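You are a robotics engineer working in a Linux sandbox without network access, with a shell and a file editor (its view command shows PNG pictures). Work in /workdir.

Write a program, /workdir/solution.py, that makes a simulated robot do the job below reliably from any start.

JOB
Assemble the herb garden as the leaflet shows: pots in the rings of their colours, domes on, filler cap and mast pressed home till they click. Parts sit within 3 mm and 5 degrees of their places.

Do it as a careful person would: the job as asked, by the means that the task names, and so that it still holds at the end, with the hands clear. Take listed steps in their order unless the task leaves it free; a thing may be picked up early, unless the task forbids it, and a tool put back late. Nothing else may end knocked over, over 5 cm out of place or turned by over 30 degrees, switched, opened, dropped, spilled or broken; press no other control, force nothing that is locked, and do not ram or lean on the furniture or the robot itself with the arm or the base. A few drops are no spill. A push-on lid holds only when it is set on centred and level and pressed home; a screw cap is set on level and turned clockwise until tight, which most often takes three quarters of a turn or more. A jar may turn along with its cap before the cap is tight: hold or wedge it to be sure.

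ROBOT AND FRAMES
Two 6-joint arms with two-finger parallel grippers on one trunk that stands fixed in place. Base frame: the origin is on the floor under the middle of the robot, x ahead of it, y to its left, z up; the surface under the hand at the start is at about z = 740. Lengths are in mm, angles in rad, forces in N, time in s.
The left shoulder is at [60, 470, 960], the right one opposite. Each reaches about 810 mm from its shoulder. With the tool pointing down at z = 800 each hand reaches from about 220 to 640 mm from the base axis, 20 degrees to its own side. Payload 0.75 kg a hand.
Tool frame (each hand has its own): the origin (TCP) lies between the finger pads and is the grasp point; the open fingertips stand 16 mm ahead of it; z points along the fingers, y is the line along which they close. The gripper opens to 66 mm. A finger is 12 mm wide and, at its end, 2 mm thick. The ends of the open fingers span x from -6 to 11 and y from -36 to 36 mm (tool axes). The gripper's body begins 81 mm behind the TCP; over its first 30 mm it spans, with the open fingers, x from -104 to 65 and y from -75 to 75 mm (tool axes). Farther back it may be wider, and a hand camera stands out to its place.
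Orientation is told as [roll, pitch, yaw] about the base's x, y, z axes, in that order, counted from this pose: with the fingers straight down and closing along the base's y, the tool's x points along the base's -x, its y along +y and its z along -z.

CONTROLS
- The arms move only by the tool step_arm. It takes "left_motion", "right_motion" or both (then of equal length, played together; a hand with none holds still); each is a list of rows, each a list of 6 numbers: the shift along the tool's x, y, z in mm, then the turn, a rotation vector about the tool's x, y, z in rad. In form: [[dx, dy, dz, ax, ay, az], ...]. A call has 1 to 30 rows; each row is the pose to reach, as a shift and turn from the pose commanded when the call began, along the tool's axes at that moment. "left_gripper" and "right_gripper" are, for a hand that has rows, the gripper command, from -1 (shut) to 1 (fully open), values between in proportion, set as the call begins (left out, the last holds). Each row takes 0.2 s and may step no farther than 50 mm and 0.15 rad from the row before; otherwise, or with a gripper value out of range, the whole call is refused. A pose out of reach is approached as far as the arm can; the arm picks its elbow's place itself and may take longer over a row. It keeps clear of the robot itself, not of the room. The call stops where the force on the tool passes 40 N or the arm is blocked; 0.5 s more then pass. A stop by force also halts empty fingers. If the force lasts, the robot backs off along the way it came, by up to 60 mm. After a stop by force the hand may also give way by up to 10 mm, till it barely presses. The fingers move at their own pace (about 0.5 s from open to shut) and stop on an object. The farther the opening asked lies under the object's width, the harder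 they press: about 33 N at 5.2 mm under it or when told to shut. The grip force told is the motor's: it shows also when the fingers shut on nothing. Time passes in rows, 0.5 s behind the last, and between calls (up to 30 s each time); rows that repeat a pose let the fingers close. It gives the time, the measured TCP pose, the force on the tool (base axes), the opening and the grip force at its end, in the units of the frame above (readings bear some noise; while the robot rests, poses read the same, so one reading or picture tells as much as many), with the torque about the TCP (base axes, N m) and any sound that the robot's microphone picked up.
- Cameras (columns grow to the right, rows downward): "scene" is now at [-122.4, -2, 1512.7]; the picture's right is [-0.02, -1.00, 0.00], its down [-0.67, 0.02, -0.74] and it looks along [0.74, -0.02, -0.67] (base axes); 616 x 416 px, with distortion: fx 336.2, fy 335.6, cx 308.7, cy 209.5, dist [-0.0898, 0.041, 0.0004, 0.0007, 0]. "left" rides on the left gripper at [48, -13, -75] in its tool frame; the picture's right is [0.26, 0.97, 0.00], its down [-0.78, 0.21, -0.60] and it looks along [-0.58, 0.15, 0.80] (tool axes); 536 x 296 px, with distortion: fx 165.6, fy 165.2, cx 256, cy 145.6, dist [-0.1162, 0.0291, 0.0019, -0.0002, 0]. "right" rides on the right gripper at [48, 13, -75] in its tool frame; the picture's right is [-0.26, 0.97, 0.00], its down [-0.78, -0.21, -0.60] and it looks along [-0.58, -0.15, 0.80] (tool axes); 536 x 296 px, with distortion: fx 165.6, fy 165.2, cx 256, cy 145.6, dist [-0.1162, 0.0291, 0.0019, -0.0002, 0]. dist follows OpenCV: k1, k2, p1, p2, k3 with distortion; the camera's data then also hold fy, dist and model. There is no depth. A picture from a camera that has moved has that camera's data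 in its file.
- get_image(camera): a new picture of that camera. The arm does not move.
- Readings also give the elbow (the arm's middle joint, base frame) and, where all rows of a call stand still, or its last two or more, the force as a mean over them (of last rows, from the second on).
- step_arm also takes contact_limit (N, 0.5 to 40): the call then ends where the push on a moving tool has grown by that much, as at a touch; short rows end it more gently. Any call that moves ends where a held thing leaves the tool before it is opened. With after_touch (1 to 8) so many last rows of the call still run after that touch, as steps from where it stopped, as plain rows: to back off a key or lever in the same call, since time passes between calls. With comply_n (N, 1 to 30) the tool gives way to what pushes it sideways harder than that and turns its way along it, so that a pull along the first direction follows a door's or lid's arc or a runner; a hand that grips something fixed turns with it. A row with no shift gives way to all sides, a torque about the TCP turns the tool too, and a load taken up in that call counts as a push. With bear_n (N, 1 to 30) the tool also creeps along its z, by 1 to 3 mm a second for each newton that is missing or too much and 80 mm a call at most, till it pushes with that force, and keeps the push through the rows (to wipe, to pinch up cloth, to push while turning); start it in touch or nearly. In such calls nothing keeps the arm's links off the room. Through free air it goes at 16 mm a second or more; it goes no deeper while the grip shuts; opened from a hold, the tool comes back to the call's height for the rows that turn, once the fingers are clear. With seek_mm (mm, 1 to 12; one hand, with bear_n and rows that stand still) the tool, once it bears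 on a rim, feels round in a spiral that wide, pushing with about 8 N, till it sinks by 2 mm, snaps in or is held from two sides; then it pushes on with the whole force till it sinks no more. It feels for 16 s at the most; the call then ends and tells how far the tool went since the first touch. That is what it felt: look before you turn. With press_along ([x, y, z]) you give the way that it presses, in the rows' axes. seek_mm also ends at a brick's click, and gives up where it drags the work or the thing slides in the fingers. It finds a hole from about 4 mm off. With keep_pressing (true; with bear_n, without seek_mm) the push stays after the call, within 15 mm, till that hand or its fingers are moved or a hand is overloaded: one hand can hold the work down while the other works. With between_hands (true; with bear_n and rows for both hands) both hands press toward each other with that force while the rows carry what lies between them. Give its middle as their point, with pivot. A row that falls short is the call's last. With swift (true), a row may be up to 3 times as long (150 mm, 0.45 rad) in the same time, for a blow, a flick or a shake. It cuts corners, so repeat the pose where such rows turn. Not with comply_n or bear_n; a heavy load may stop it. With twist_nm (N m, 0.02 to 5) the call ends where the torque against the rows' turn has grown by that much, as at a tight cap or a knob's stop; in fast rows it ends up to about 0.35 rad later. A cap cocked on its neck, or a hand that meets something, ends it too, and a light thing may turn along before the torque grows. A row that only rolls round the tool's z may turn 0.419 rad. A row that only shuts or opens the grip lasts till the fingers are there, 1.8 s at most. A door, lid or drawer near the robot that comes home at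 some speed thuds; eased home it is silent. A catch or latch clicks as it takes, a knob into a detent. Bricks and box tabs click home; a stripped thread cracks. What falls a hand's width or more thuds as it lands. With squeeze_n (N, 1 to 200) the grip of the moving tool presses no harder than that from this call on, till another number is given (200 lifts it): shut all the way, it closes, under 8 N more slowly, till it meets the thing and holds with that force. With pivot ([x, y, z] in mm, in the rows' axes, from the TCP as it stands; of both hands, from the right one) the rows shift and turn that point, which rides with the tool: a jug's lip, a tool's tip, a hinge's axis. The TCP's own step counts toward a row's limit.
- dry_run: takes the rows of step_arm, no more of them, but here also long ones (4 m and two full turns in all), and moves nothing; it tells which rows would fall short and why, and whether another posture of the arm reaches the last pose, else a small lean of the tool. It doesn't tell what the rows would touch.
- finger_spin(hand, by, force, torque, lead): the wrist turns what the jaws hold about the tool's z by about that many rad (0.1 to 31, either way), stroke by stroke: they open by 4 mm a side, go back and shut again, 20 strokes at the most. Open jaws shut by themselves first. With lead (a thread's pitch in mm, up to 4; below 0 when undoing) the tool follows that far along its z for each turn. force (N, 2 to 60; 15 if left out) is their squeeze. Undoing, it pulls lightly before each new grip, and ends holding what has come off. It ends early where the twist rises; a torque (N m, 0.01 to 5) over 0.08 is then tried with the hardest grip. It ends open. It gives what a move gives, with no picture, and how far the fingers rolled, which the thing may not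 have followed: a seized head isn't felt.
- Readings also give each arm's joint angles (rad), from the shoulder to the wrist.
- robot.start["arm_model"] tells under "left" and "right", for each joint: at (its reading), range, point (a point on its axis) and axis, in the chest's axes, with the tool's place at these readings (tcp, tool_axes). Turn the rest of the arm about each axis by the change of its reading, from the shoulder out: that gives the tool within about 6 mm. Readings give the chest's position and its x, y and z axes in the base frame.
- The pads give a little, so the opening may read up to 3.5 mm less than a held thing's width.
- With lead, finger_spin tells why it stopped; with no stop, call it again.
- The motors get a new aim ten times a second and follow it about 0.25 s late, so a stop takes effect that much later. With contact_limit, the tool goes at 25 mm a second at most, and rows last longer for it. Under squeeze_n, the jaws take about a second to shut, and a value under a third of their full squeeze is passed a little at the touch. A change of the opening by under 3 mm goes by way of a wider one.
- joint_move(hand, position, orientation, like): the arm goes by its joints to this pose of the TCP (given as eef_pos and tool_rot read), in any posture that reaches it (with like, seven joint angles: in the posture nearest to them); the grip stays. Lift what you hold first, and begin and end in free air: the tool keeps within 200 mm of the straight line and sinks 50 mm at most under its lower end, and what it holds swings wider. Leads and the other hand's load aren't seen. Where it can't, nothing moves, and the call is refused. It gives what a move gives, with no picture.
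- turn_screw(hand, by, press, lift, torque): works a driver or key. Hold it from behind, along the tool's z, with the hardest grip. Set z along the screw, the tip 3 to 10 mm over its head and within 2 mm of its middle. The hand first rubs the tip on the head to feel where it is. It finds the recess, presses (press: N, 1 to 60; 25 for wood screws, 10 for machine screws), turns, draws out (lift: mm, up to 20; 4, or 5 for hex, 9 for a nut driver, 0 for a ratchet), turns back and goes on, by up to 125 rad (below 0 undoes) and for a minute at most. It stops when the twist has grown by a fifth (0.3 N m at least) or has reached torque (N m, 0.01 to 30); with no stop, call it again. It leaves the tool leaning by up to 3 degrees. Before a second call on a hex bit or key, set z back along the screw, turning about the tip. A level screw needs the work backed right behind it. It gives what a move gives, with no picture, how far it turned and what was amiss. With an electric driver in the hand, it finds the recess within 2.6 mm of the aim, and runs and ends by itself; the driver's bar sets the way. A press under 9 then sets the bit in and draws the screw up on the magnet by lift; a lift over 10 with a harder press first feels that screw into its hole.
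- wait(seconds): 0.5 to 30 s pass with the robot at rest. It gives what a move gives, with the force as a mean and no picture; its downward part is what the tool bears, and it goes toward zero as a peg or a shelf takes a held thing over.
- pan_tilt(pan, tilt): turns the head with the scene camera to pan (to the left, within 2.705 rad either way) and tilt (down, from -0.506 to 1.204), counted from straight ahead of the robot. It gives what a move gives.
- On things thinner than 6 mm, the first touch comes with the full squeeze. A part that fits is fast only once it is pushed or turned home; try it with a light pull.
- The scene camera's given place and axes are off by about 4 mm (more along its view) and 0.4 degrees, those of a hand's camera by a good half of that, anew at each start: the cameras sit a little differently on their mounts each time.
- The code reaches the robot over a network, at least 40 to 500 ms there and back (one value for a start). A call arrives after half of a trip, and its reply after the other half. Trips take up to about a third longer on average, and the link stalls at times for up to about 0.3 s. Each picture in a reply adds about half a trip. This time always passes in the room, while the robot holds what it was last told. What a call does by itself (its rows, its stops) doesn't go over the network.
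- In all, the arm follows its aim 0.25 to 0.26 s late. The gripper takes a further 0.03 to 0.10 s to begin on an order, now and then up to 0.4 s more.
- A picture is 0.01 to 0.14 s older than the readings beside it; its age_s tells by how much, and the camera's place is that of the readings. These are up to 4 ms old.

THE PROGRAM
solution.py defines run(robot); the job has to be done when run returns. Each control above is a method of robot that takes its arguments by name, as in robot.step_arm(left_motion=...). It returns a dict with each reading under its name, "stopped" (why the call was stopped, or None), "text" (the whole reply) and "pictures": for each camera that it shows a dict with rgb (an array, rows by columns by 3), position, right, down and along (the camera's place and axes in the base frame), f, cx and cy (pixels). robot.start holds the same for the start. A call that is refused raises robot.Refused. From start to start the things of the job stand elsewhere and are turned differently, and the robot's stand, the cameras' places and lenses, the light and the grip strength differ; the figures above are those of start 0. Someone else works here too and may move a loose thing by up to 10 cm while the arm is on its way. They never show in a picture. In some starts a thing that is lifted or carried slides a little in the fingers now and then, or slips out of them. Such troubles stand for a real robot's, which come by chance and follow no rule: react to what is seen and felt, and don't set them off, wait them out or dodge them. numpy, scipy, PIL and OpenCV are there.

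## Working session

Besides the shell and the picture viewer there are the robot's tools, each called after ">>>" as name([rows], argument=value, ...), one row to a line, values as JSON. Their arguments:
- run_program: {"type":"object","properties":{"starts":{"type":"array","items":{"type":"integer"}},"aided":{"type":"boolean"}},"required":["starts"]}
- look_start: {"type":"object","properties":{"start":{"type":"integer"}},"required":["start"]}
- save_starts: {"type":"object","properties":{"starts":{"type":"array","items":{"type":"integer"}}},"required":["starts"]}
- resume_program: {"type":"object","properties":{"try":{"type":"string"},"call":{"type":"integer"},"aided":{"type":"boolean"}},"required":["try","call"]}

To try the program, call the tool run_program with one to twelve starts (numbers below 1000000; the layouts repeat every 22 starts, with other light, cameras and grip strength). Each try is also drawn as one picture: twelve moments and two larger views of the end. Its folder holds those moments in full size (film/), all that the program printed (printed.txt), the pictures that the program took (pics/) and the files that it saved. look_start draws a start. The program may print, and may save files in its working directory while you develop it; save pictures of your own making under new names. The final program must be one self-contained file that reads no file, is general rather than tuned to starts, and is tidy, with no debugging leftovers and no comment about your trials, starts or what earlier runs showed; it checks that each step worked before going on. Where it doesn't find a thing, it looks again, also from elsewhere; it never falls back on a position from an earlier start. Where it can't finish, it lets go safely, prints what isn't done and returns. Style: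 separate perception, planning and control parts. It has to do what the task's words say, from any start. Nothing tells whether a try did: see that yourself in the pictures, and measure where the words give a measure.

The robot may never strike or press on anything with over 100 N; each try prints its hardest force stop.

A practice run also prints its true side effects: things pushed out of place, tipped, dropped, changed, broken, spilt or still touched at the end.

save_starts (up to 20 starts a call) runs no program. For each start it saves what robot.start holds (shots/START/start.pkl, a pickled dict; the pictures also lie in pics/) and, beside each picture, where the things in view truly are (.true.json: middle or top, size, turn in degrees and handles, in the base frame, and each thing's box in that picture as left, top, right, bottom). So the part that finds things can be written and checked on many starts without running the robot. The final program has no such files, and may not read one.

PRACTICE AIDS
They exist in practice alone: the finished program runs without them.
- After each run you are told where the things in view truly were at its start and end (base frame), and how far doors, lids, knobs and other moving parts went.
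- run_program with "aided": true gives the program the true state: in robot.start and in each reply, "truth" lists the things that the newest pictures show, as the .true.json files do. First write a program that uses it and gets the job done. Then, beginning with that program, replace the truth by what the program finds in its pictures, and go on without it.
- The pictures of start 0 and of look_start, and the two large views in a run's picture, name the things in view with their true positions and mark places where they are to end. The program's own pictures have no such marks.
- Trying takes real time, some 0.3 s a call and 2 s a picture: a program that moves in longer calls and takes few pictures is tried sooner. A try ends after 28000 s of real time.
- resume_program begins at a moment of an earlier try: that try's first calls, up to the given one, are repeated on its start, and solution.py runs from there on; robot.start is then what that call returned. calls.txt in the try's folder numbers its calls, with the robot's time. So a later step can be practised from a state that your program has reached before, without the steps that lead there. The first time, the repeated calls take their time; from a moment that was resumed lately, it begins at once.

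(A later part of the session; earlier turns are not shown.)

```bash
cd /workdir; cat src/m_arm.py src/m_body.py src/n_fitting.py
```

```text
# ======================================================================
# Control
# ======================================================================

class Setback(Exception):
    """A step did not go as planned."""


class Link:
    """Calls the robot's controls, hands the readings to the arms, and keeps the last sound that a catch made."""

    def __init__(self, robot):
        self.robot, self.start = robot, robot.start
        self.arms, self.catch = [], None

    def __call__(self, control, **arguments):
        try:
            reply = getattr(self.robot, control)(**arguments)
        except self.robot.Refused as refusal:
            raise Setback(f"{control} was refused: {refusal}") from None
        for sound in re.findall("snap|click|pop", str(reply.get("heard"))):
            self.catch = "open" if sound == "pop" else "shut"
        for arm in self.arms:
            if arm.side + "_eef_pos" in reply:
                arm.note(reply)
        return reply


class Arm:
    """Moves one tool to true poses, making up for the joints' offsets, play and softness."""

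    STIFFNESS = np.array([170.0, 280.0, 280.0, 85.0, 250.0, 12.0])

    def __init__(self, link, side):
        self.link, self.side = link, side
        self.home = leaning(SHOULDER[side] + (280, 0, 70), 0, 0)
        self.offsets = np.zeros(6)
        self.trim = np.zeros((2, 6))
        self.going = np.zeros(6)
        self.strain = np.zeros(6)
        self.cargo, self.held = None, None
        link.arms.append(self)
        self.note(link.start)
        self.command = self.read
        self.camera = HandCamera(link.start["pictures"][side], self.read, self.opening)

    @property
    def q(self):
        return self.read_q + self.offsets

    @property
    def tool(self):
        return chain(self.side, self.q)[0]

    def note(self, reply):
        side, self.reply = self.side, reply
        self.opening = reply[side + "_opening"]
        self.read_q = np.delete(reply[side + "_joint angles"], 2)
        turn = Rotation.from_euler("xyz", reply[side + "_tool_rot"]).as_matrix()
        self.note_pose(pose(reply[side + "_eef_pos"], turn @ FINGERS_DOWN))

    def note_pose(self, read):
        """Refine the coarse joint readings by the finer reading of the tool's pose."""
        scale = np.array([1, 1, 1, 200, 200, 200.0])
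        jacobian = arm_jacobian(self.side, self.read_q) * scale[:, None]
        miss = twist_between(chain(self.side, self.read_q)[0], read) * scale
        self.read_q = self.read_q + np.linalg.solve(jacobian.T @ jacobian + 100 * np.eye(6), jacobian.T @ miss)
        self.read = read

    def look(self):
        picture = self.link("get_image", camera=self.side)["pictures"][self.side]
        self.note_pose(self.camera.read_tool(picture))
        return self.camera.view(picture, self.tool, self.opening)

    def lead(self, q, going):
        """How far each joint's aim must lie ahead of it while it goes down (-1) or up (1)."""
        torque = gravity_torque(self.side, q)
        middle = np.array([0, -5, -6, 0, 0, 0]) - torque * (0, 2.9, 0, 10, 8, 10)
        play = np.array([2.5, 12 + 1.1 * torque[1], 7.3, 2.5, 3, 3])
        return (middle + going * play) / 1000 + self.trim.mean(0) + going * (self.trim[1] - self.trim[0]) / 2

    def rows(self, path, forces):
        """The poses to command so that the joints follow the path and the tool pushes with the forces."""
        aims, before = [], self.q + self.strain
        for q, force in zip(path, np.broadcast_to(forces, (len(path), 3))):
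            self.strain = arm_jacobian(self.side, q)[:3].T @ force / 1000 / self.STIFFNESS
            aim = q + self.strain
            self.going = np.clip(self.going + (aim - before) / 0.0008, -1, 1)
            aims.append(chain(self.side, aim - self.offsets + self.lead(q, self.going))[0])
            before = aim
        return aims

    def run(self, path, forces=0.0, rest=1, opening=None):
        fingers = {} if opening is None else {self.side + "_gripper": opening / 33 - 1}
        play({self: self.rows(path, forces)}, rest, **fingers)

    def learn(self, wanted):
        """Adjust the leads by what the last free move fell short of the wanted joint angles."""
        short = np.clip(wanted - self.q, -0.03, 0.03)
        share = np.array([1 - self.going, 1 + self.going]) / 2
        self.trim += short * (0.3 + 0.7 * share) * (0.4, 0.7, 0.5, 0.15, 0.2, 0.15)

    def miss(self, goal):
        twist = twist_between(self.tool, goal)
        return norm(twist[:3]) + 60 * norm(twist[3:])

    def way_through(self, goals, step):
        poses = [T for a, b in zip([self.tool] + goals, goals) for T in straight(a, b, step)]
        path = follow(self.side, self.q, poses, 0.0)
        if path is None:
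            raise Setback(f"the {self.side} arm cannot reach there")
        return path

    def glide(self, *goals, step=25.0):
        """Go straight through the goals, which may lie in touch with something."""
        self.run(self.way_through(list(goals), step))

    def steer(self, *goals, step):
        """Go straight through goals in free air."""
        path = self.way_through(list(goals), step)
        self.run(path)
        self.learn(path[-1])

    def press(self, depth, newtons):
        """Go straight down, push, and ease off to a light touch that cannot pull on the work."""
        path = self.way_through([lifted(self.tool, -depth)], 2.0)
        way = self.rows(path, -Z)
        push = self.rows(path[-1:] * 6, -np.outer(np.linspace(2, newtons, 6), Z))
        play({self: way + push + push[-1:] * 3 + push[-2::-2]})
        self.strain = np.zeros(6)

    def grip(self, opening, **options):
        options[self.side + "_gripper"] = float(np.clip(opening / 33 - 1, -1, 1))
        play({self: [self.command]}, 2, **options)

    def release(self):
        self.grip(self.opening + 12)
        self.glide(drawn_in(self.side, backed(self.tool, 45), REACH), step=12)

    def park(self):
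        self.link("joint_move", hand=self.side, position=self.home[:3, 3].tolist(), orientation=[0, 0, 0])
        self.command = self.home


def play(aims, rest=1, **options):
    """Send each arm through its poses; all lists are equally long."""
    arms = list(aims)
    frames, before = [], [arm.command for arm in arms]
    for frame in zip(*aims.values()):
        twists = [twist_between(a, b) for a, b in zip(before, frame)]
        count = 1 + int(max(max(norm(t[:3]) / 45, norm(t[3:]) / 0.14) for t in twists))
        frames += [[nudged(a, t * (k + 1) / count) for a, t in zip(before, twists)] for k in range(count)]
        before = frame
    frames += [before] * rest
    for first in range(0, len(frames), 30):
        chunk = frames[first:first + 30]
        for k, arm in enumerate(arms):
            local = [inv(arm.command) @ frame[k] for frame in chunk]
            options[arm.side + "_motion"] = [np.r_[T[:3, 3], rotvec(T[:3, :3])].tolist() for T in local]
        reply = arms[0].link("step_arm", **options)
        cut_short = reply["stopped"] or "out of reach" in reply["text"]
        for arm, last in zip(arms, chunk[-1]):
            arm.command = arm.read if cut_short else last
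        if cut_short:
            raise Setback(reply["stopped"] or "a pose was out of reach")


class Body:
    """Both arms and the head, with what they know of the table."""

    HEAD_POSES = ((0.0, 0.8), (-0.2, 0.7), (0.2, 0.9))

    def __init__(self, robot):
        self.link = Link(robot)
        self.arms = {side: Arm(self.link, side) for side in SHOULDER}
        self.layout = Layout()
        self.head, self.head_mount = None, np.eye(4)

    def other(self, arm):
        return self.arms["left" if arm.side == "right" else "right"]

    def hands(self, *without):
        """The hands and their loads as posed shapes."""
        arms = [arm for arm in self.arms.values() if arm not in without]
        return ([(hand_shape(arm.opening), arm.tool) for arm in arms]
                + [(SHAPES[arm.cargo], arm.tool @ arm.held) for arm in arms if arm.cargo])

    def room(self, arm, *without):
        other = self.other(arm)
        return Room(self.layout.things(*without) + self.hands(arm), arm_balls(other.side, other.q, other.opening))

    def travel(self, arm, goal, opening=None):
        cargo = apply(arm.held, SHAPES[arm.cargo].hull_points()) if arm.cargo else None
        path = goal is not None and route(arm.side, arm.q, goal, self.room(arm), max(arm.opening, opening or 0), cargo)
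        if not path:
            raise Setback(f"no clear way for the {arm.side} arm")
        arm.run(path, opening=opening)
        arm.learn(path[-1])

    def face(self, arm, target, distance, turn, lean):
        """Bring an empty hand's camera to a view of the target; turn and lean are in degrees."""
        self.travel(arm, best_viewpoint(arm.side, target, distance, turn * DEG, lean * DEG, self.room(arm)), 66)

    def go_home(self, arm):
        """Clear the scene camera's view; a held part stays upright."""
        if arm.cargo:
            turn = rot(-Z * bearing(arm.side, arm.tool[:3, 3]))
            self.travel(arm, pose(arm.home[:3, 3] + (90, 0, -40), turn @ arm.tool[:3, :3]))
        elif norm((arm.tool - arm.home)[:3, 3]) > 40:
            self.travel(arm, arm.home, opening=66)

    def scene(self, head=HEAD_POSES[0]):
        if head != self.head:
            self.link("pan_tilt", pan=head[0], tilt=head[1])
            self.head = head
        picture = self.link("get_image", camera="scene")["pictures"]["scene"]
        return View(picture, View.camera_of(picture) @ self.head_mount)

    # ---- finding the things

    def other_views(self, by_hand):
        """Pictures of the table from more and more places, each with the hands that it may show."""
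        for head in self.HEAD_POSES[1:2 if by_hand else 3]:
            yield self.scene(head), self.hands()
        for side, sign in (("right", -1), ("left", 1)) if by_hand else ():
            arm = self.arms[side]
            for x, y, turn in ((600, 330, 0), (420, 300, -25 * sign), (520, 60, 0)) if arm.cargo is None else ():
                try:
                    self.face(arm, np.array([x, sign * y, TABLE_Z]), 330, turn, 20)
                except Setback:
                    continue
                yield arm.look(), self.hands(arm)
            self.go_home(arm)

    def survey(self, suspects=(), by_hand=True):
        """Check that the things on the table are where they were; look for the others and for the suspects."""
        layout, view = self.layout, self.scene()
        held = [arm.cargo for arm in self.arms.values()]
        on_table = [name for name in layout.where if layout.on_table(name) and name != "leaflet"]
        sought = [name for name in on_table if name in suspects or seems_moved(layout, view, self.hands(), name)]
        sought += [name for name in SHAPES if name not in [*layout.where, *held]]
        for name in set(sought) - {"trough"}:
            layout.where.pop(name, None)
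        lost, views = sought, itertools.chain([(view, self.hands())], self.other_views(by_hand))
        while lost and (seen := next(views, None)):
            lost = search(layout, *seen, lost)
        for name in layout.handled.intersection(sought, layout.where):
            self.inspect(name)
        for arm in self.arms.values():
            if arm.cargo is None:
                self.go_home(arm)
        if "trough" in lost and ("trough" not in on_table or seems_moved(layout, self.scene(), self.hands(), "trough")):
            raise Setback("the trough is not found")

    def inspect(self, name):
        """Take a close look at how a part lies that may have fallen."""
        arm = self.arms[PARTS[name].hand]
        if arm.cargo is None:
            self.face(arm, SHAPES[name].middle(self.layout.where[name]), 220, 0, 25)
            search(self.layout, arm.look(), self.hands(arm), [name])

    def calibrate(self):
        """Find the joints' offsets and the head camera's error from views of the trough."""
        first = self.layout.where["trough"]
        calibration, middle = Calibration(first), apply(first, (0, 0, 50))
        for arm in self.arms.values():
            for turn, lean, spin in ((0, 25, 0), (-25, 35, -35), (25, 35, 35), (10, 15, -40), (-10, 15, 40)):
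                arm.offsets = calibration.offsets(arm.side)
                heading = bearing(arm.side, middle) + turn * DEG
                self.travel(arm, viewpoint(arm.side, middle, 240, heading, lean * DEG, spin * DEG))
                view = arm.look()
                fit = self.layout.fit(view, "trough", calibration.expected(arm.side, arm.read_q))
                if fit.support > 0.62:
                    calibration.add(arm.side, arm.read_q, view.tool, fit)
            self.go_home(arm)
        for side, arm in self.arms.items():
            arm.offsets = calibration.offsets(side)
        view = self.scene()
        again = self.layout.fit(view, "trough", Fit(first, slack_of(3, 0.1, 0.1, 1)))
        if again.support < 0.5 or norm((again.T - first)[:3, 3]) > 4:
            raise Setback("the trough has been moved")
        if any(sum(seen[0] == side for seen in calibration.sightings) < 3 for side in self.arms):
            raise Setback("the hands' cameras do not make out the trough")
        correction = calibration.trough() @ inv(levelled(again.T, TABLE_Z))
        self.head_mount = self.head_mount @ inv(view.camera) @ correction @ view.camera
        self.layout.where = {name: correction @ T for name, T in self.layout.where.items()}

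    # ---- a held part

    def check_hold(self, arm):
        """Find the held part again; gives how it has moved in the tool frame."""
        view, loose = arm.look(), slip_slack(arm.tool, arm.held)
        sliding = Fit(view.tool, loose).loosened(np.r_[0, 0, 10, 0, 0, 0][:, None]).slack
        found = self.layout.track(view, arm.cargo, Fit(arm.tool @ arm.held), 0.4 * loose, sliding)
        before, arm.held = arm.held, arm.held if found is None else inv(arm.tool) @ found[0].T
        return arm.held @ inv(before)


PUSHES = (12, 12, 15, 15, 20, 25)


class Fitting:
    """Sets a held part on its seat, steering by the camera of this hand or of the other one."""

    UNSURE = slack_of(2.5, 2.0, 1.5, 1.5)
    DRIFT = slack_of(0.3, 0.6, 0.25, 0.25)

    def __init__(self, body, arm):
        self.body, self.layout, self.arm = body, body.layout, arm
        self.name, self.part = arm.cargo, PARTS[arm.cargo]
        self.eye = body.other(arm) if self.part.watch else arm
        self.posts = itertools.cycle(self.part.watch[1:] if self.part.watch else ())
        self.seat, self.held, self.slack = self.layout.seat(self.name), arm.held, self.UNSURE
        self.poise = 4.0 if self.part.clicks else 1.0 if self.part.loose else 0.0

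    def offset(self):
        """The part's pose, counted from its seat."""
        return inv(self.seat) @ self.arm.tool @ self.held

    def height(self):
        return self.offset()[2, 3]

    def stray(self, aim=(0, 0)):
        return norm(self.offset()[:2, 3] - aim)

    def tool_for(self, offset):
        return self.seat @ offset @ inv(self.held)

    def measure(self, touched=False):
        arm, part, watched = self.arm, self.part, self.eye is not self.arm
        if watched and touched:
            self.follow_slip()
        view, loose = self.eye.look(), slip_slack(arm.tool, self.held)
        hand = [(hand_shape(arm.opening), arm.tool)] if watched else []
        base = self.layout.sight(view, part.base, 3.0, hand + [(part.shape, arm.tool @ self.held)])
        if base is None:
            raise Setback(f"the {part.base} is not where it was")
        offset = self.offset()
        anchor = Fit(arm.tool @ self.held)
        if watched:
            anchor = base.carrying(part.seat @ offset, view.sight_slack(anchor.T[:3, 3]))
        slack = Fit(anchor.T, self.slack).loosened(0.4 * loose if touched else self.DRIFT).slack
        found = self.layout.track(view, self.name, anchor, slack, loose, hand)
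        if found is None:
            raise Setback(f"the {self.name} is not seen in the hand")
        fit, anchored = found
        self.slack, self.held = fit.slack, inv(arm.tool) @ fit.T
        self.seat = anchored @ inv(offset) if watched else base.T @ part.seat
        if not watched or tilt_of(inv(arm.held) @ self.held) > 6 * DEG:
            arm.held = self.held

    def measure_anew(self):
        """Measure from the watching hand's next viewpoint."""
        self.body.face(self.eye, apply(self.layout.seat(self.name), self.part.watch[0]), 200, *next(self.posts))
        self.measure()

    def follow_slip(self):
        """Let the holding hand's own camera tell whether the part has slid."""
        slip = self.body.check_hold(self.arm)
        if norm(apply(slip, PINCH) - PINCH) + 50 * norm(rotvec(slip[:3, :3])) > 4:
            self.held, self.slack = slip @ self.held, self.UNSURE

    def take_bearings(self):
        if self.part.watch:
            self.measure_anew()
            self.measure_anew()
            self.follow_slip()
        else:
            self.measure()

    def line_up(self, aim):
        """Come down in steps until the part hangs straight over the aim (x and y from its seat)."""
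        for step, clear in enumerate((10, 4, 4, 4, 4, 4, 4, 4, 4, 4)):
            goal = self.tool_for(pose((*aim, self.part.entry + clear)))
            self.arm.steer(*([] if self.part.loose else [lifted(goal, 5)]), goal, step=8)
            self.measure()
            allowed = (1.4 if self.part.loose else 0.8) + 0.1 * step
            if self.height() < self.part.entry + 8 and self.stray(aim) < allowed:
                if self.part.watch and not self.part.corner:
                    self.measure_anew()
                if self.stray(aim) < allowed + 0.2:
                    return
        if self.stray(aim) > 3:
            raise Setback(f"the {self.name} does not line up with its seat")

    def tuck_in(self):
        """Dip one corner into the hole, push it against the walls, and level the part there."""
        x, y, lip = self.part.corner
        rise = min(10.0, abs(y) / 5)
        depth, push = 2 + 0.4 * rise, 2 if self.part.loose else 3

        def tipped(height, outward, share):
            corner = np.array([x + outward * np.sign(x), y + outward * np.sign(y), lip + height])
            return self.tool_for(pose(corner, rot(share * rise / 2 * np.array([-1 / y, 1 / x, 0]))) @ pose((-x, -y, 0)))

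        self.arm.glide(tipped(3, -2.2, 1), tipped(-depth, -2.2, 1), tipped(-depth, push, 1),
                       tipped(-depth - 3, push, 0), tipped(self.poise - lip, 0, 0), step=2.5)

    def insert(self, aim):
        """Lower the part into its seat; tells whether it went in."""
        part = self.part
        if part.corner:
            self.tuck_in()
        else:
            if part.watch:
                self.arm.glide(self.tool_for(pose((*aim, part.entry - 11))), step=3)
                self.measure(touched=True)
                if self.height() > part.entry - 4.5:
                    return False
            self.arm.glide(self.tool_for(pose(Z * self.poise)), step=5)
        self.measure(touched=True)
        return self.height() < max(self.poise + 3.5, part.clicks * part.entry / 2)

    def centre(self):
        """Even out the play that a loose part has in its seat."""
        for _ in range(6):
            if not self.part.loose or (self.stray() < 0.9 and self.height() < self.poise + 2):
                break
            self.arm.steer(self.tool_for(pose(Z * self.poise)), step=8)
            self.measure()

    def press_home(self):
        for newtons in PUSHES:
            self.arm.press(max(self.height(), 0), newtons)
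            if self.arm.link.catch == "shut":
                return
            self.measure(touched=True)
            self.centre()
        raise Setback(f"the {self.name} does not click")

    def seat_part(self):
        """Where the part does not go in, try again, also a little to each side."""
        self.take_bearings()
        for aim in ((0, 0), (0, 0), (0, 0), (1.2, 0), (0, 1.2), (-1.2, 0), (0, -1.2)):
            self.line_up(aim)
            if self.insert(aim):
                self.centre()
                return self.press_home() if self.part.clicks else None
            self.arm.glide(lifted(self.arm.tool, max(self.part.entry + 7 - self.height(), 4)), step=5)
        raise Setback(f"the {self.name} does not go in")
```

```bash
cd /workdir; cat src/g_routes.py src/i_choices.py src/h_calibration.py src/f_kinematics.py
```

```text
REACH = 597.0
EASY_REACH = 575.0
CRUISE_Z = TABLE_Z + 125


def bearing(side, point):
    return float(np.arctan2(*(point[:2] - SHOULDER[side][:2])[::-1]))


def stretch(side, tool):
    return norm(tool[:3, 3] - HAND * tool[:3, 2] - SHOULDER[side])


def posture(side, tool, near=np.array([0.0, 0, 1.5, 0, 1.2, 0]), spare=1.0):
    """Joint angles for the pose that keep some reserve (spare from 0 to 1) to the arm's limits, or None."""
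    wrist = tool[:3, 3] - HAND * tool[:3, 2] - SHOULDER[side]
    if not 250 + 30 * spare < norm(wrist) < REACH + 7 * (1 - spare) or norm(wrist[:2]) < 170 + 30 * spare:
        return None
    q = joint_angles(side, tool, near)
    if q is None or abs(q[4]) < 0.1 * spare or np.minimum(q - JOINT_LOW, JOINT_HIGH - q).min() < 0.03 * spare:
        return None
    return q


def drawn_in(side, tool, limit=EASY_REACH, least=0.0):
    """The pose, shifted level toward the shoulder as far as it takes to reach it."""
    wrist = tool[:3, 3] - HAND * tool[:3, 2] - SHOULDER[side]
    excess = norm(wrist[:2]) - np.sqrt(max(limit ** 2 - wrist[2] ** 2, 1.0))
    return shifted(tool, -max(excess, least) * unit(wrist * (1, 1, 0)))


def viewpoint(side, target, distance, heading, lean, spin=0.0, aim=18 * DEG):
    """A tool pose whose camera has the target in the clear, ahead of the fingers."""
    tool = leaning((0, 0, 0), heading, lean, spin)
    camera = np.array([48, 13 if side == "right" else -13, -75])
    return drawn_in(side, shifted(tool, target - apply(tool, camera + distance * (rot(-Y * aim) @ Z))))


def straight(start, goal, step=25.0):
    """The poses after the start on the straight way to the goal."""
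    twist = twist_between(start, goal)
    count = int(max(1, np.ceil(norm(twist[:3]) / step), np.ceil(norm(twist[3:]) / (0.004 * step))))
    return [nudged(start, twist * k / count) for k in range(1, count + 1)]


def follow(side, q, poses, spare=1.0):
    """The joint angles that go through the poses without a jump, or None."""
    path = []
    for tool in poses:
        following = posture(side, tool, q, spare)
        if following is None or np.abs(following - q).max() > 0.45:
            return None
        path.append(q := following)
    return path


def finger_points():
    lines = [((x0, y0, 15.6), (x1, y1, z1)) for x0, x1, z1 in ((-3, -25, -52), (3.6, 0, -48), (9.5, 21, -40))
             for y0, y1 in ((0, 5.5), (3.2, 26.5))]
    blade = np.vstack([np.linspace(a, b, 9) for a, b in lines])
    return np.vstack([blade, lattice((-20, 3, 26), (7, 26.5), (-55, -70))])


FINGER_POINTS = finger_points()
HAND_BALLS = np.array([(x, y, -96, 17) for x in (-25, 0, 25) for y in np.linspace(-60, 60, 6)]
                      + [(48, y, -86, 19) for y in (-13, 13)]
                      + [(x, y, z, 20) for x in (-55, -85) for y in (-12, 12) for z in (-100, -130)]
                      + [(0, 0, -140, 45), (0, 0, -195, 45)], float)


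def arm_balls(side, q, opening, cargo=None):
    """Rows of x, y, z and radius that cover the arm and its cargo (points in the tool frame)."""
    tool, points, _ = chain(side, q)
    finger = FINGER_POINTS + Y * opening / 2
    dots = np.vstack([finger, finger * (1, -1, 1)] + ([] if cargo is None else [cargo]))
    links = np.vstack([np.linspace(points[1], points[2], 5)[1:], np.linspace(points[2], points[3], 6)])
    return np.vstack([np.c_[apply(tool, dots), np.zeros(len(dots))],
                      np.c_[apply(tool, HAND_BALLS[:, :3]), HAND_BALLS[:, 3]],
                      np.c_[links, np.full(len(links), 42.0)]])


def clearance(things, centres, radii=0.0):
    """How far each ball is from the posed shapes, up to 50 mm."""
    radii = np.broadcast_to(radii, len(centres))
    gap = np.full(len(centres), 50.0)
    for shape, T in things:
        (low, high), local = shape.bounds, apply(inv(T), centres)
        near = np.flatnonzero(np.maximum.reduce([*(low - local).T, *(local - high).T]) < radii + 50)
        if len(near):
            distance = np.min([solid.distance(local[near]) for solid in shape.solids], axis=0)
            gap[near] = np.minimum(gap[near], distance - radii[near])
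    return gap


class Room:
    """What an arm must keep clear of: the table, its own stand, posed shapes and the other arm."""

    def __init__(self, things, other_arm):
        self.things = things + [(STAND, np.eye(4))]
        self.other_arm = other_arm[other_arm[:, 3] > 0]

    def gaps(self, balls):
        """The least clearance of each set of balls."""
        balls = np.asarray(balls)
        centres, radii = balls[..., :3].reshape(-1, 3), balls[..., 3].ravel()
        apart = (cdist(centres, self.other_arm[:, :3]) - self.other_arm[:, 3]).min(1) - 15
        gap = np.minimum(clearance(self.things, centres, radii), np.minimum(apart, centres[:, 2] - TABLE_Z) - radii)
        return gap.reshape(len(balls), -1).min(1)


def leg(side, q, goal):
    """Joint angles to the goal: on the straight way, or by the joints where the wrist would turn over on it."""
    last = posture(side, goal, spare=0.5)
    path = follow(side, q, straight(chain(side, q)[0], goal), 0.5)
    if path is None or not np.allclose(path[-1], last):
        path = list(np.linspace(q, last, 2 + int(np.abs(last - q).max() / 0.07))[1:])
    return path


def route(side, q, goal, room, opening, cargo=None, margin=30.0):
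    """Joint angles along a way to the goal that keeps clear of the room, or None."""
    start, last = chain(side, q)[0], posture(side, goal, spare=0.5)
    if last is None:
        return None
    near = norm((goal - start)[:2, 3]) < 60
    ways = [[goal]] if near or min(start[2, 3], goal[2, 3]) > CRUISE_Z else []
    lifts = [(rise, back) for rise in (0, 40, 80, 130, 200, 280) for back in (0, 60, 140)]
    for rise, back in sorted(lifts, key=lambda lift: lift[0] + 1.5 * lift[1]):
        height = min(max(start[2, 3], goal[2, 3], 0 if near else CRUISE_Z) + rise, 1120)
        above = [drawn_in(side, shifted(T, Z * max(height - T[2, 3], 0)), REACH - 10, back) for T in (start, goal)]
        ways += [[above[1], goal], [above[0], goal], above + [goal]]
    first_gap, last_gap = room.gaps([arm_balls(side, end, opening, cargo) for end in (q, last)])
    best, least_lack = None, 0.6
    for way in ways:
        if any(posture(side, stop, spare=0.5) is None for stop in way):
            continue
        path = [q]
        for stop in way:
            path += leg(side, path[-1], stop)
        dense = np.array([p for a, b in zip(path, path[1:]) for p in ((a + b) / 2, b)])
        balls = np.array([arm_balls(side, p, opening, cargo) for p in dense])
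        tips = balls[:, 0, :3]
        near_start = first_gap - 2 + 0.15 * np.linalg.norm(tips - apply(start, FINGER_POINTS[0] + Y * opening / 2), axis=1)
        near_goal = last_gap - 2 + 0.15 * np.linalg.norm(tips - tips[-1], axis=1)
        wanted = np.minimum(margin, np.minimum(near_start, near_goal))
        lack = ((wanted - room.gaps(balls)) / np.maximum(wanted, 4.0)).max()
        if lack <= 0:
            return path[1:]
        if lack < least_lack:
            best, least_lack = path[1:], lack
    return best


HOVER = 22.0
REGRASPS = 4


def backed(tool, distance):
    """The pose on the way in to a grip, which runs between straight down and along the fingers."""
    return shifted(tool, distance * unit(Z - tool[:3, 2]))


def effort(side, poses, room, opening):
    """How awkward the poses are for the arm; infinite if one is out of reach or touches something."""
    postures = [posture(side, poses[0])]
    if postures[0] is None or follow(side, postures[0], straight(poses[0], poses[-1])) is None:
        return np.inf
    postures += [posture(side, tool, postures[0]) for tool in poses[1:]]
    if any(q is None for q in postures):
        return np.inf
    gap = room.gaps([arm_balls(side, q, opening) for q in postures]).min()
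    q, wrist_bend = postures[0], min(abs(q[4]) for q in postures)
    strain = (max(max(stretch(side, tool) for tool in poses) - 540, 0) / 25) ** 2 + (max(q[1] - 1.02, 0) / 0.06) ** 2
    return np.inf if gap < 0.5 else strain + 8 * np.exp(-gap / 4) + 0.4 * (q[3] ** 2 + q[5] ** 2) + 0.1 / wrist_bend ** 2


def easiest(options, cost):
    """The least cost and the option that has it."""
    costs = [cost(option) for option in options]
    return min(costs), options[int(np.argmin(costs))]


def taking_effort(side, tool, room, opening):
    return effort(side, [tool, lifted(tool, 45), backed(tool, 20), backed(tool, 45), backed(tool, 70)], room, opening)


def best_turn(part, seat, held, room):
    """The effort and the turn of the part with which it is best set on its seat."""
    def cost(turn):
        tool = seat @ turn @ inv(held)
        return effort(part.hand, [tool, backed(tool, 20), backed(tool, 50), lifted(tool, part.entry + HOVER)],
                      room, grip_width(part.shape, inv(held)) + 8)

    return easiest(part.turns, cost)


def best_grip(part, lies, seat, room):
    """The effort and the tool's pose in the part's frame that serve best both to take it and to set it."""
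    plans = []
    for rank, grip in enumerate(part.grips):
        opening = grip_width(part.shape, grip) + 12
        taking, turn = easiest(part.turns, lambda t: taking_effort(part.hand, lies @ t @ grip, room, opening))
        plans.append((0.4 * rank + taking + best_turn(part, seat, inv(grip), room)[0], turn @ grip))
        if plans[-1][0] < 0.4 * rank + 1.0:
            break
    return min(plans, key=lambda plan: plan[0])


def best_viewpoint(side, target, distance, turn, lean, room):
    """A clear viewpoint near the one that is turned so far from the arm's own bearing."""
    def candidate(change):
        extra_turn, extra_lean, extra_distance = change
        return viewpoint(side, target, distance + extra_distance,
                         bearing(side, target) + turn + extra_turn * DEG, lean + extra_lean * DEG)

    def cost(change):
        q = posture(side, candidate(change))
        gap = -1 if q is None else room.gaps([arm_balls(side, q, 66)])[0]
        return np.inf if gap < 12 else norm(np.divide(change, (15, 10, 20))) + max(30 - gap, 0) / 4

    least, change = easiest(list(itertools.product((0, -15, 15, -30, 30), (0, -10, 10, 20), (0, 20, 45, 80))), cost)
    return None if least == np.inf else candidate(change)


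def clear_spots(side, room, count=4):
    """The roomiest spots of the table within easy reach, some way apart."""
    spots = np.array([SHOULDER[side] * (1, 1, 0) + (reach * np.cos(angle), reach * np.sin(angle), TABLE_Z + 20)
                      for reach in (430, 480, 380, 530, 330, 580) for angle in np.arange(-1.1, 1.15, 0.1)])
    spots, chosen = spots[np.abs(spots[:, 1]) < 450], []
    for spot in spots[np.argsort(-clearance(room.things, spots, 100.0), kind="stable")]:
        if all(norm(spot - other) > 110 for other in chosen):
            chosen.append(spot)
    return chosen[:count]


class Regrasp:
    """Plans how a part that cannot be fitted as it lies is set down anew, several times over if need be.

    For each grip and each place on the table it works out the effort that still lies ahead from there.
    """

    def __init__(self, part, seat, room):
        self.part, self.room, self.grips = part, room, part.grips + part.spare_grips
        outline = part.shape.hull_points()
        stops = [(upright(*spot[:2], 0, yaw * DEG) @ part.shape.resting(tilt), 5 + 2 * rank)
                 for spot in clear_spots(part.hand, room) for yaw in range(0, 360, 30)
                 for rank, tilt in enumerate(part.tilts)]
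        stops = [stop for stop in stops if clearance(room.things, apply(stop[0], outline)).min() > 20]
        self.places, tolls = [place for place, _ in stops], [toll for _, toll in stops]
        quarter_turns = part.turns[::max(len(part.turns) // 4, 1)]
        reaching = np.reshape([self.best_tool(place, grip, quarter_turns[:4 if abs(place[2, 2]) < 0.9 else 1])[0]
                               for place in self.places for grip in self.grips], (-1, len(self.grips)))
        self.after_grip = np.r_[[rank / 2 + best_turn(part, seat, inv(grip), room)[0]
                                 for rank, grip in enumerate(part.grips)], [np.inf] * len(part.spare_grips)]
        for _ in range(REGRASPS):
            self.after_place = tolls + (reaching + self.after_grip).min(1)
            self.after_grip = np.vstack([self.after_grip, reaching + self.after_place[:, None]]).min(0)

    def best_tool(self, place, grip, turns):
        """The effort and the tool's pose with which the part is best gripped like that at the place."""
        tools = [place @ turn @ grip for turn in turns]
        from_above = [tool for tool in tools if tool[2, 2] < -0.4 and abs(tool[2, 1]) < 0.55]
        if not from_above:
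            return np.inf, None
        opening = grip_width(self.part.shape, grip) + 12
        return easiest(from_above, lambda tool: taking_effort(self.part.hand, tool, self.room, opening))

    def next_grip(self, lies):
        """The tool's pose in the part's frame by which to take it, or None."""
        options = [self.best_tool(lies, grip, self.part.turns) for grip in self.grips]
        costs = self.after_grip + [cost for cost, _ in options]
        return inv(lies) @ options[costs.argmin()][1] if costs.min() < np.inf else None

    def next_place(self, held):
        """The place where to set the held part down and the tool's pose for it; any place, if none leads on."""
        best, least = (None, None), np.inf
        for place, ahead in sorted(zip(self.places, self.after_place.clip(0, 200)), key=lambda pair: pair[1]):
            if ahead < least:
                cost, tool = self.best_tool(place, inv(held), self.part.turns)
                if ahead + cost < least:
                    best, least = (place, tool), ahead + cost
        return best


def farthest_reach(trough):
    """The most that an arm must stretch to fit a part with the trough standing there."""
    where, most = {"trough": trough}, 0.0
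    for name, part in PARTS.items():
        where[name] = where[part.base] @ part.seat
        above = lifted(where[name], part.entry + HOVER)
        turns = part.turns[::max(len(part.turns) // 8, 1)]
        most = max(most, min(stretch(part.hand, above @ turn @ grip) for turn in turns for grip in part.grips[:2]))
    return most


def best_trough_place(start, things):
    """Where to draw the trough so that both arms reach all of it and it touches nothing on its way."""
    outline = TROUGH.hull_points()

    def cost(goal):
        twist = twist_between(start, goal)
        return (max(farthest_reach(goal) - 545, 0) / 10) ** 2 + norm(twist[:3]) / 80 + (twist[5] / (15 * DEG)) ** 2

    def crowding(goal):
        way = np.vstack([apply(T, outline) for T in straight(start, goal, 40)])
        return (max(22 - clearance(things, way).min(), 0) / 4) ** 2

    goals = [upright(x, y, TABLE_Z, yaw * DEG)
             for x in range(360, 431, 14) for y in range(-50, 31, 10) for yaw in range(-114, -83, 6)]
    best, least = start, cost(start)
    for own, goal in sorted(((cost(goal), goal) for goal in goals), key=lambda pair: pair[0]):
        if own < least and own + crowding(goal) < least:
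            best, least = goal, own + crowding(goal)
    return best


class Calibration:
    """Finds both arms' joint offsets from sightings of the trough, which stands level on the table."""

    OFFSET_SPREAD = np.array([1.2, 1.2, 1.2, 3.0, 2.0, 3.0]) * DEG
    NOISE = np.array([1.0, 1.0, 1.2, 0.3 * DEG, 0.3 * DEG, 0.3 * DEG])

    def __init__(self, trough):
        self.prior = np.r_[np.zeros(12), trough[:2, 3], yaw_of(trough)]
        self.spread = np.r_[self.OFFSET_SPREAD, self.OFFSET_SPREAD, 9.0, 9.0, 1.0 * DEG]
        self.state, self.covariance = self.prior, np.diag(self.spread ** 2)
        self.sightings = []

    def offsets(self, side, state=None):
        state = self.state if state is None else state
        return state[:6] if side == "left" else state[6:12]

    def trough(self, state=None):
        x, y, yaw = (self.state if state is None else state)[12:]
        return upright(x, y, TABLE_Z, yaw)

    def _miss(self, state, side, read_q, relative):
        tool = chain(side, read_q + self.offsets(side, state))[0]
        return twist_between(self.trough(state), tool @ relative)

    def _gains(self, function):
        return np.array([(function(self.state + step) - function(self.state)) / step.sum()
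                         for step in np.diag(self.spread * 1e-3)]).T

    def expected(self, side, read_q):
        """Where the trough should appear from these joint readings."""
        relative = inv(chain(side, read_q + self.offsets(side))[0]) @ self.trough()
        gains = self._gains(lambda state: self._miss(state, side, read_q, relative))
        covariance = gains @ self.covariance @ gains.T + np.diag((2 * self.NOISE) ** 2)
        return Fit(self.trough(), np.linalg.cholesky(covariance))

    def add(self, side, read_q, tool, fit):
        spread = np.hypot(self.NOISE, np.linalg.norm(fit.slack, axis=1))
        self.sightings.append((side, read_q, inv(tool) @ fit.T, spread))
        for _ in range(5):
            trust = [1 / noise / np.sqrt(1 + np.mean((self._miss(self.state, *seen) / noise) ** 2) / 4)
                     for *seen, noise in self.sightings]

            def misses(state):
                return np.concatenate([(state - self.prior) / self.spread]
                                      + [self._miss(state, *s[:3]) * w for s, w in zip(self.sightings, trust)])

            gains = self._gains(misses)
            self.covariance = np.linalg.inv(gains.T @ gains)
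            self.state = self.state - self.covariance @ gains.T @ misses(self.state)


# ======================================================================
# Planning
# ======================================================================

SHOULDER = {"left": np.array([60.0, 470.0, 960.0]), "right": np.array([60.0, -470.0, 960.0])}
UPPER_ARM = np.array([60.0, 0.0, 300.0])
FOREARM = 300.0
HAND = 200.0
FLANGE = np.array([[0.0, 0, 1], [0, 1, 0], [-1, 0, 0]])
JOINT_LOW = np.array([-3.05, -1.81, 0.035, -3.05, -1.83, -3.05])
JOINT_HIGH = np.array([3.05, 1.22, 3.10, 3.05, 2.19, 3.05])


def chain(side, q):
    """The tool's pose, and each joint's point and axis, at the joint angles q."""
    hand = 1.0 if side == "right" else -1.0
    steps = ((hand * Z, 0.0, 0 * X), (Y, 0.0, UPPER_ARM), (Y, -np.pi / 2, FOREARM * X),
             (hand * X, 0.0, 0 * X), (Y, 0.0, 0 * X), (hand * X, 0.0, HAND * X))
    place, turn, points, axes = SHOULDER[side], np.eye(3), [], []
    for angle, (axis, zero, link) in zip(q, steps):
        points.append(place)
        axes.append(turn @ axis)
        turn = turn @ rot(axis * (angle + zero))
        place = place + turn @ link
    return pose(place, turn @ FLANGE), np.array(points), np.array(axes)


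def arm_jacobian(side, q):
    tool, points, axes = chain(side, q)
    return np.vstack([np.cross(axes, tool[:3, 3] - points).T, axes.T])


def joint_angles(side, tool, near):
    """The joint angles nearest to `near` that reach the pose, or None."""
    hand = 1.0 if side == "right" else -1.0
    wrist = tool[:3, 3] - HAND * tool[:3, 2] - SHOULDER[side]
    upper, span = norm(UPPER_ARM), norm(wrist)
    if not 100 < span < upper + FOREARM:
        return None
    crook = np.arctan2(UPPER_ARM[0], UPPER_ARM[2])
    bend = np.arccos((span ** 2 - upper ** 2 - FOREARM ** 2) / (2 * upper * FOREARM))
    lean = np.arctan2(norm(wrist[:2]), wrist[2]) - np.arctan2(FOREARM * np.sin(bend), upper + FOREARM * np.cos(bend))
    heading = np.arctan2(wrist[1], wrist[0])
    m = (rot(Z * heading) @ rot(Y * (lean + bend - np.pi / 2))).T @ tool[:3, :3] @ FLANGE.T
    options = [np.array([hand * heading, lean - crook, bend + crook,
                         hand * np.arctan2(flip * m[1, 0], -flip * m[2, 0]),
                         flip * np.arccos(np.clip(m[0, 0], -1, 1)),
                         hand * np.arctan2(flip * m[0, 1], flip * m[0, 2])]) for flip in (1, -1)]
    q = min(options, key=lambda option: norm(option - near))
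    return q if (q > JOINT_LOW).all() and (q < JOINT_HIGH).all() else None


def gravity_torque(side, q, load=0.0):
    """Roughly what each joint bears (N m) of the arm's weight and of a load (N) at the tool."""
    tool, points, axes = chain(side, q)
    weights = ((2, (points[1] + points[2]) / 2, 8.0), (3, (points[2] + points[3]) / 2, 8.0),
               (6, apply(tool, (-15, 0, -115)), 7.0), (6, tool[:3, 3], load))
    torque = np.zeros(6)
    for carriers, place, newtons in weights:
        torque[:carriers] += (np.cross(place - points, -Z * newtons) * axes).sum(1)[:carriers] / 1000
    return torque
```

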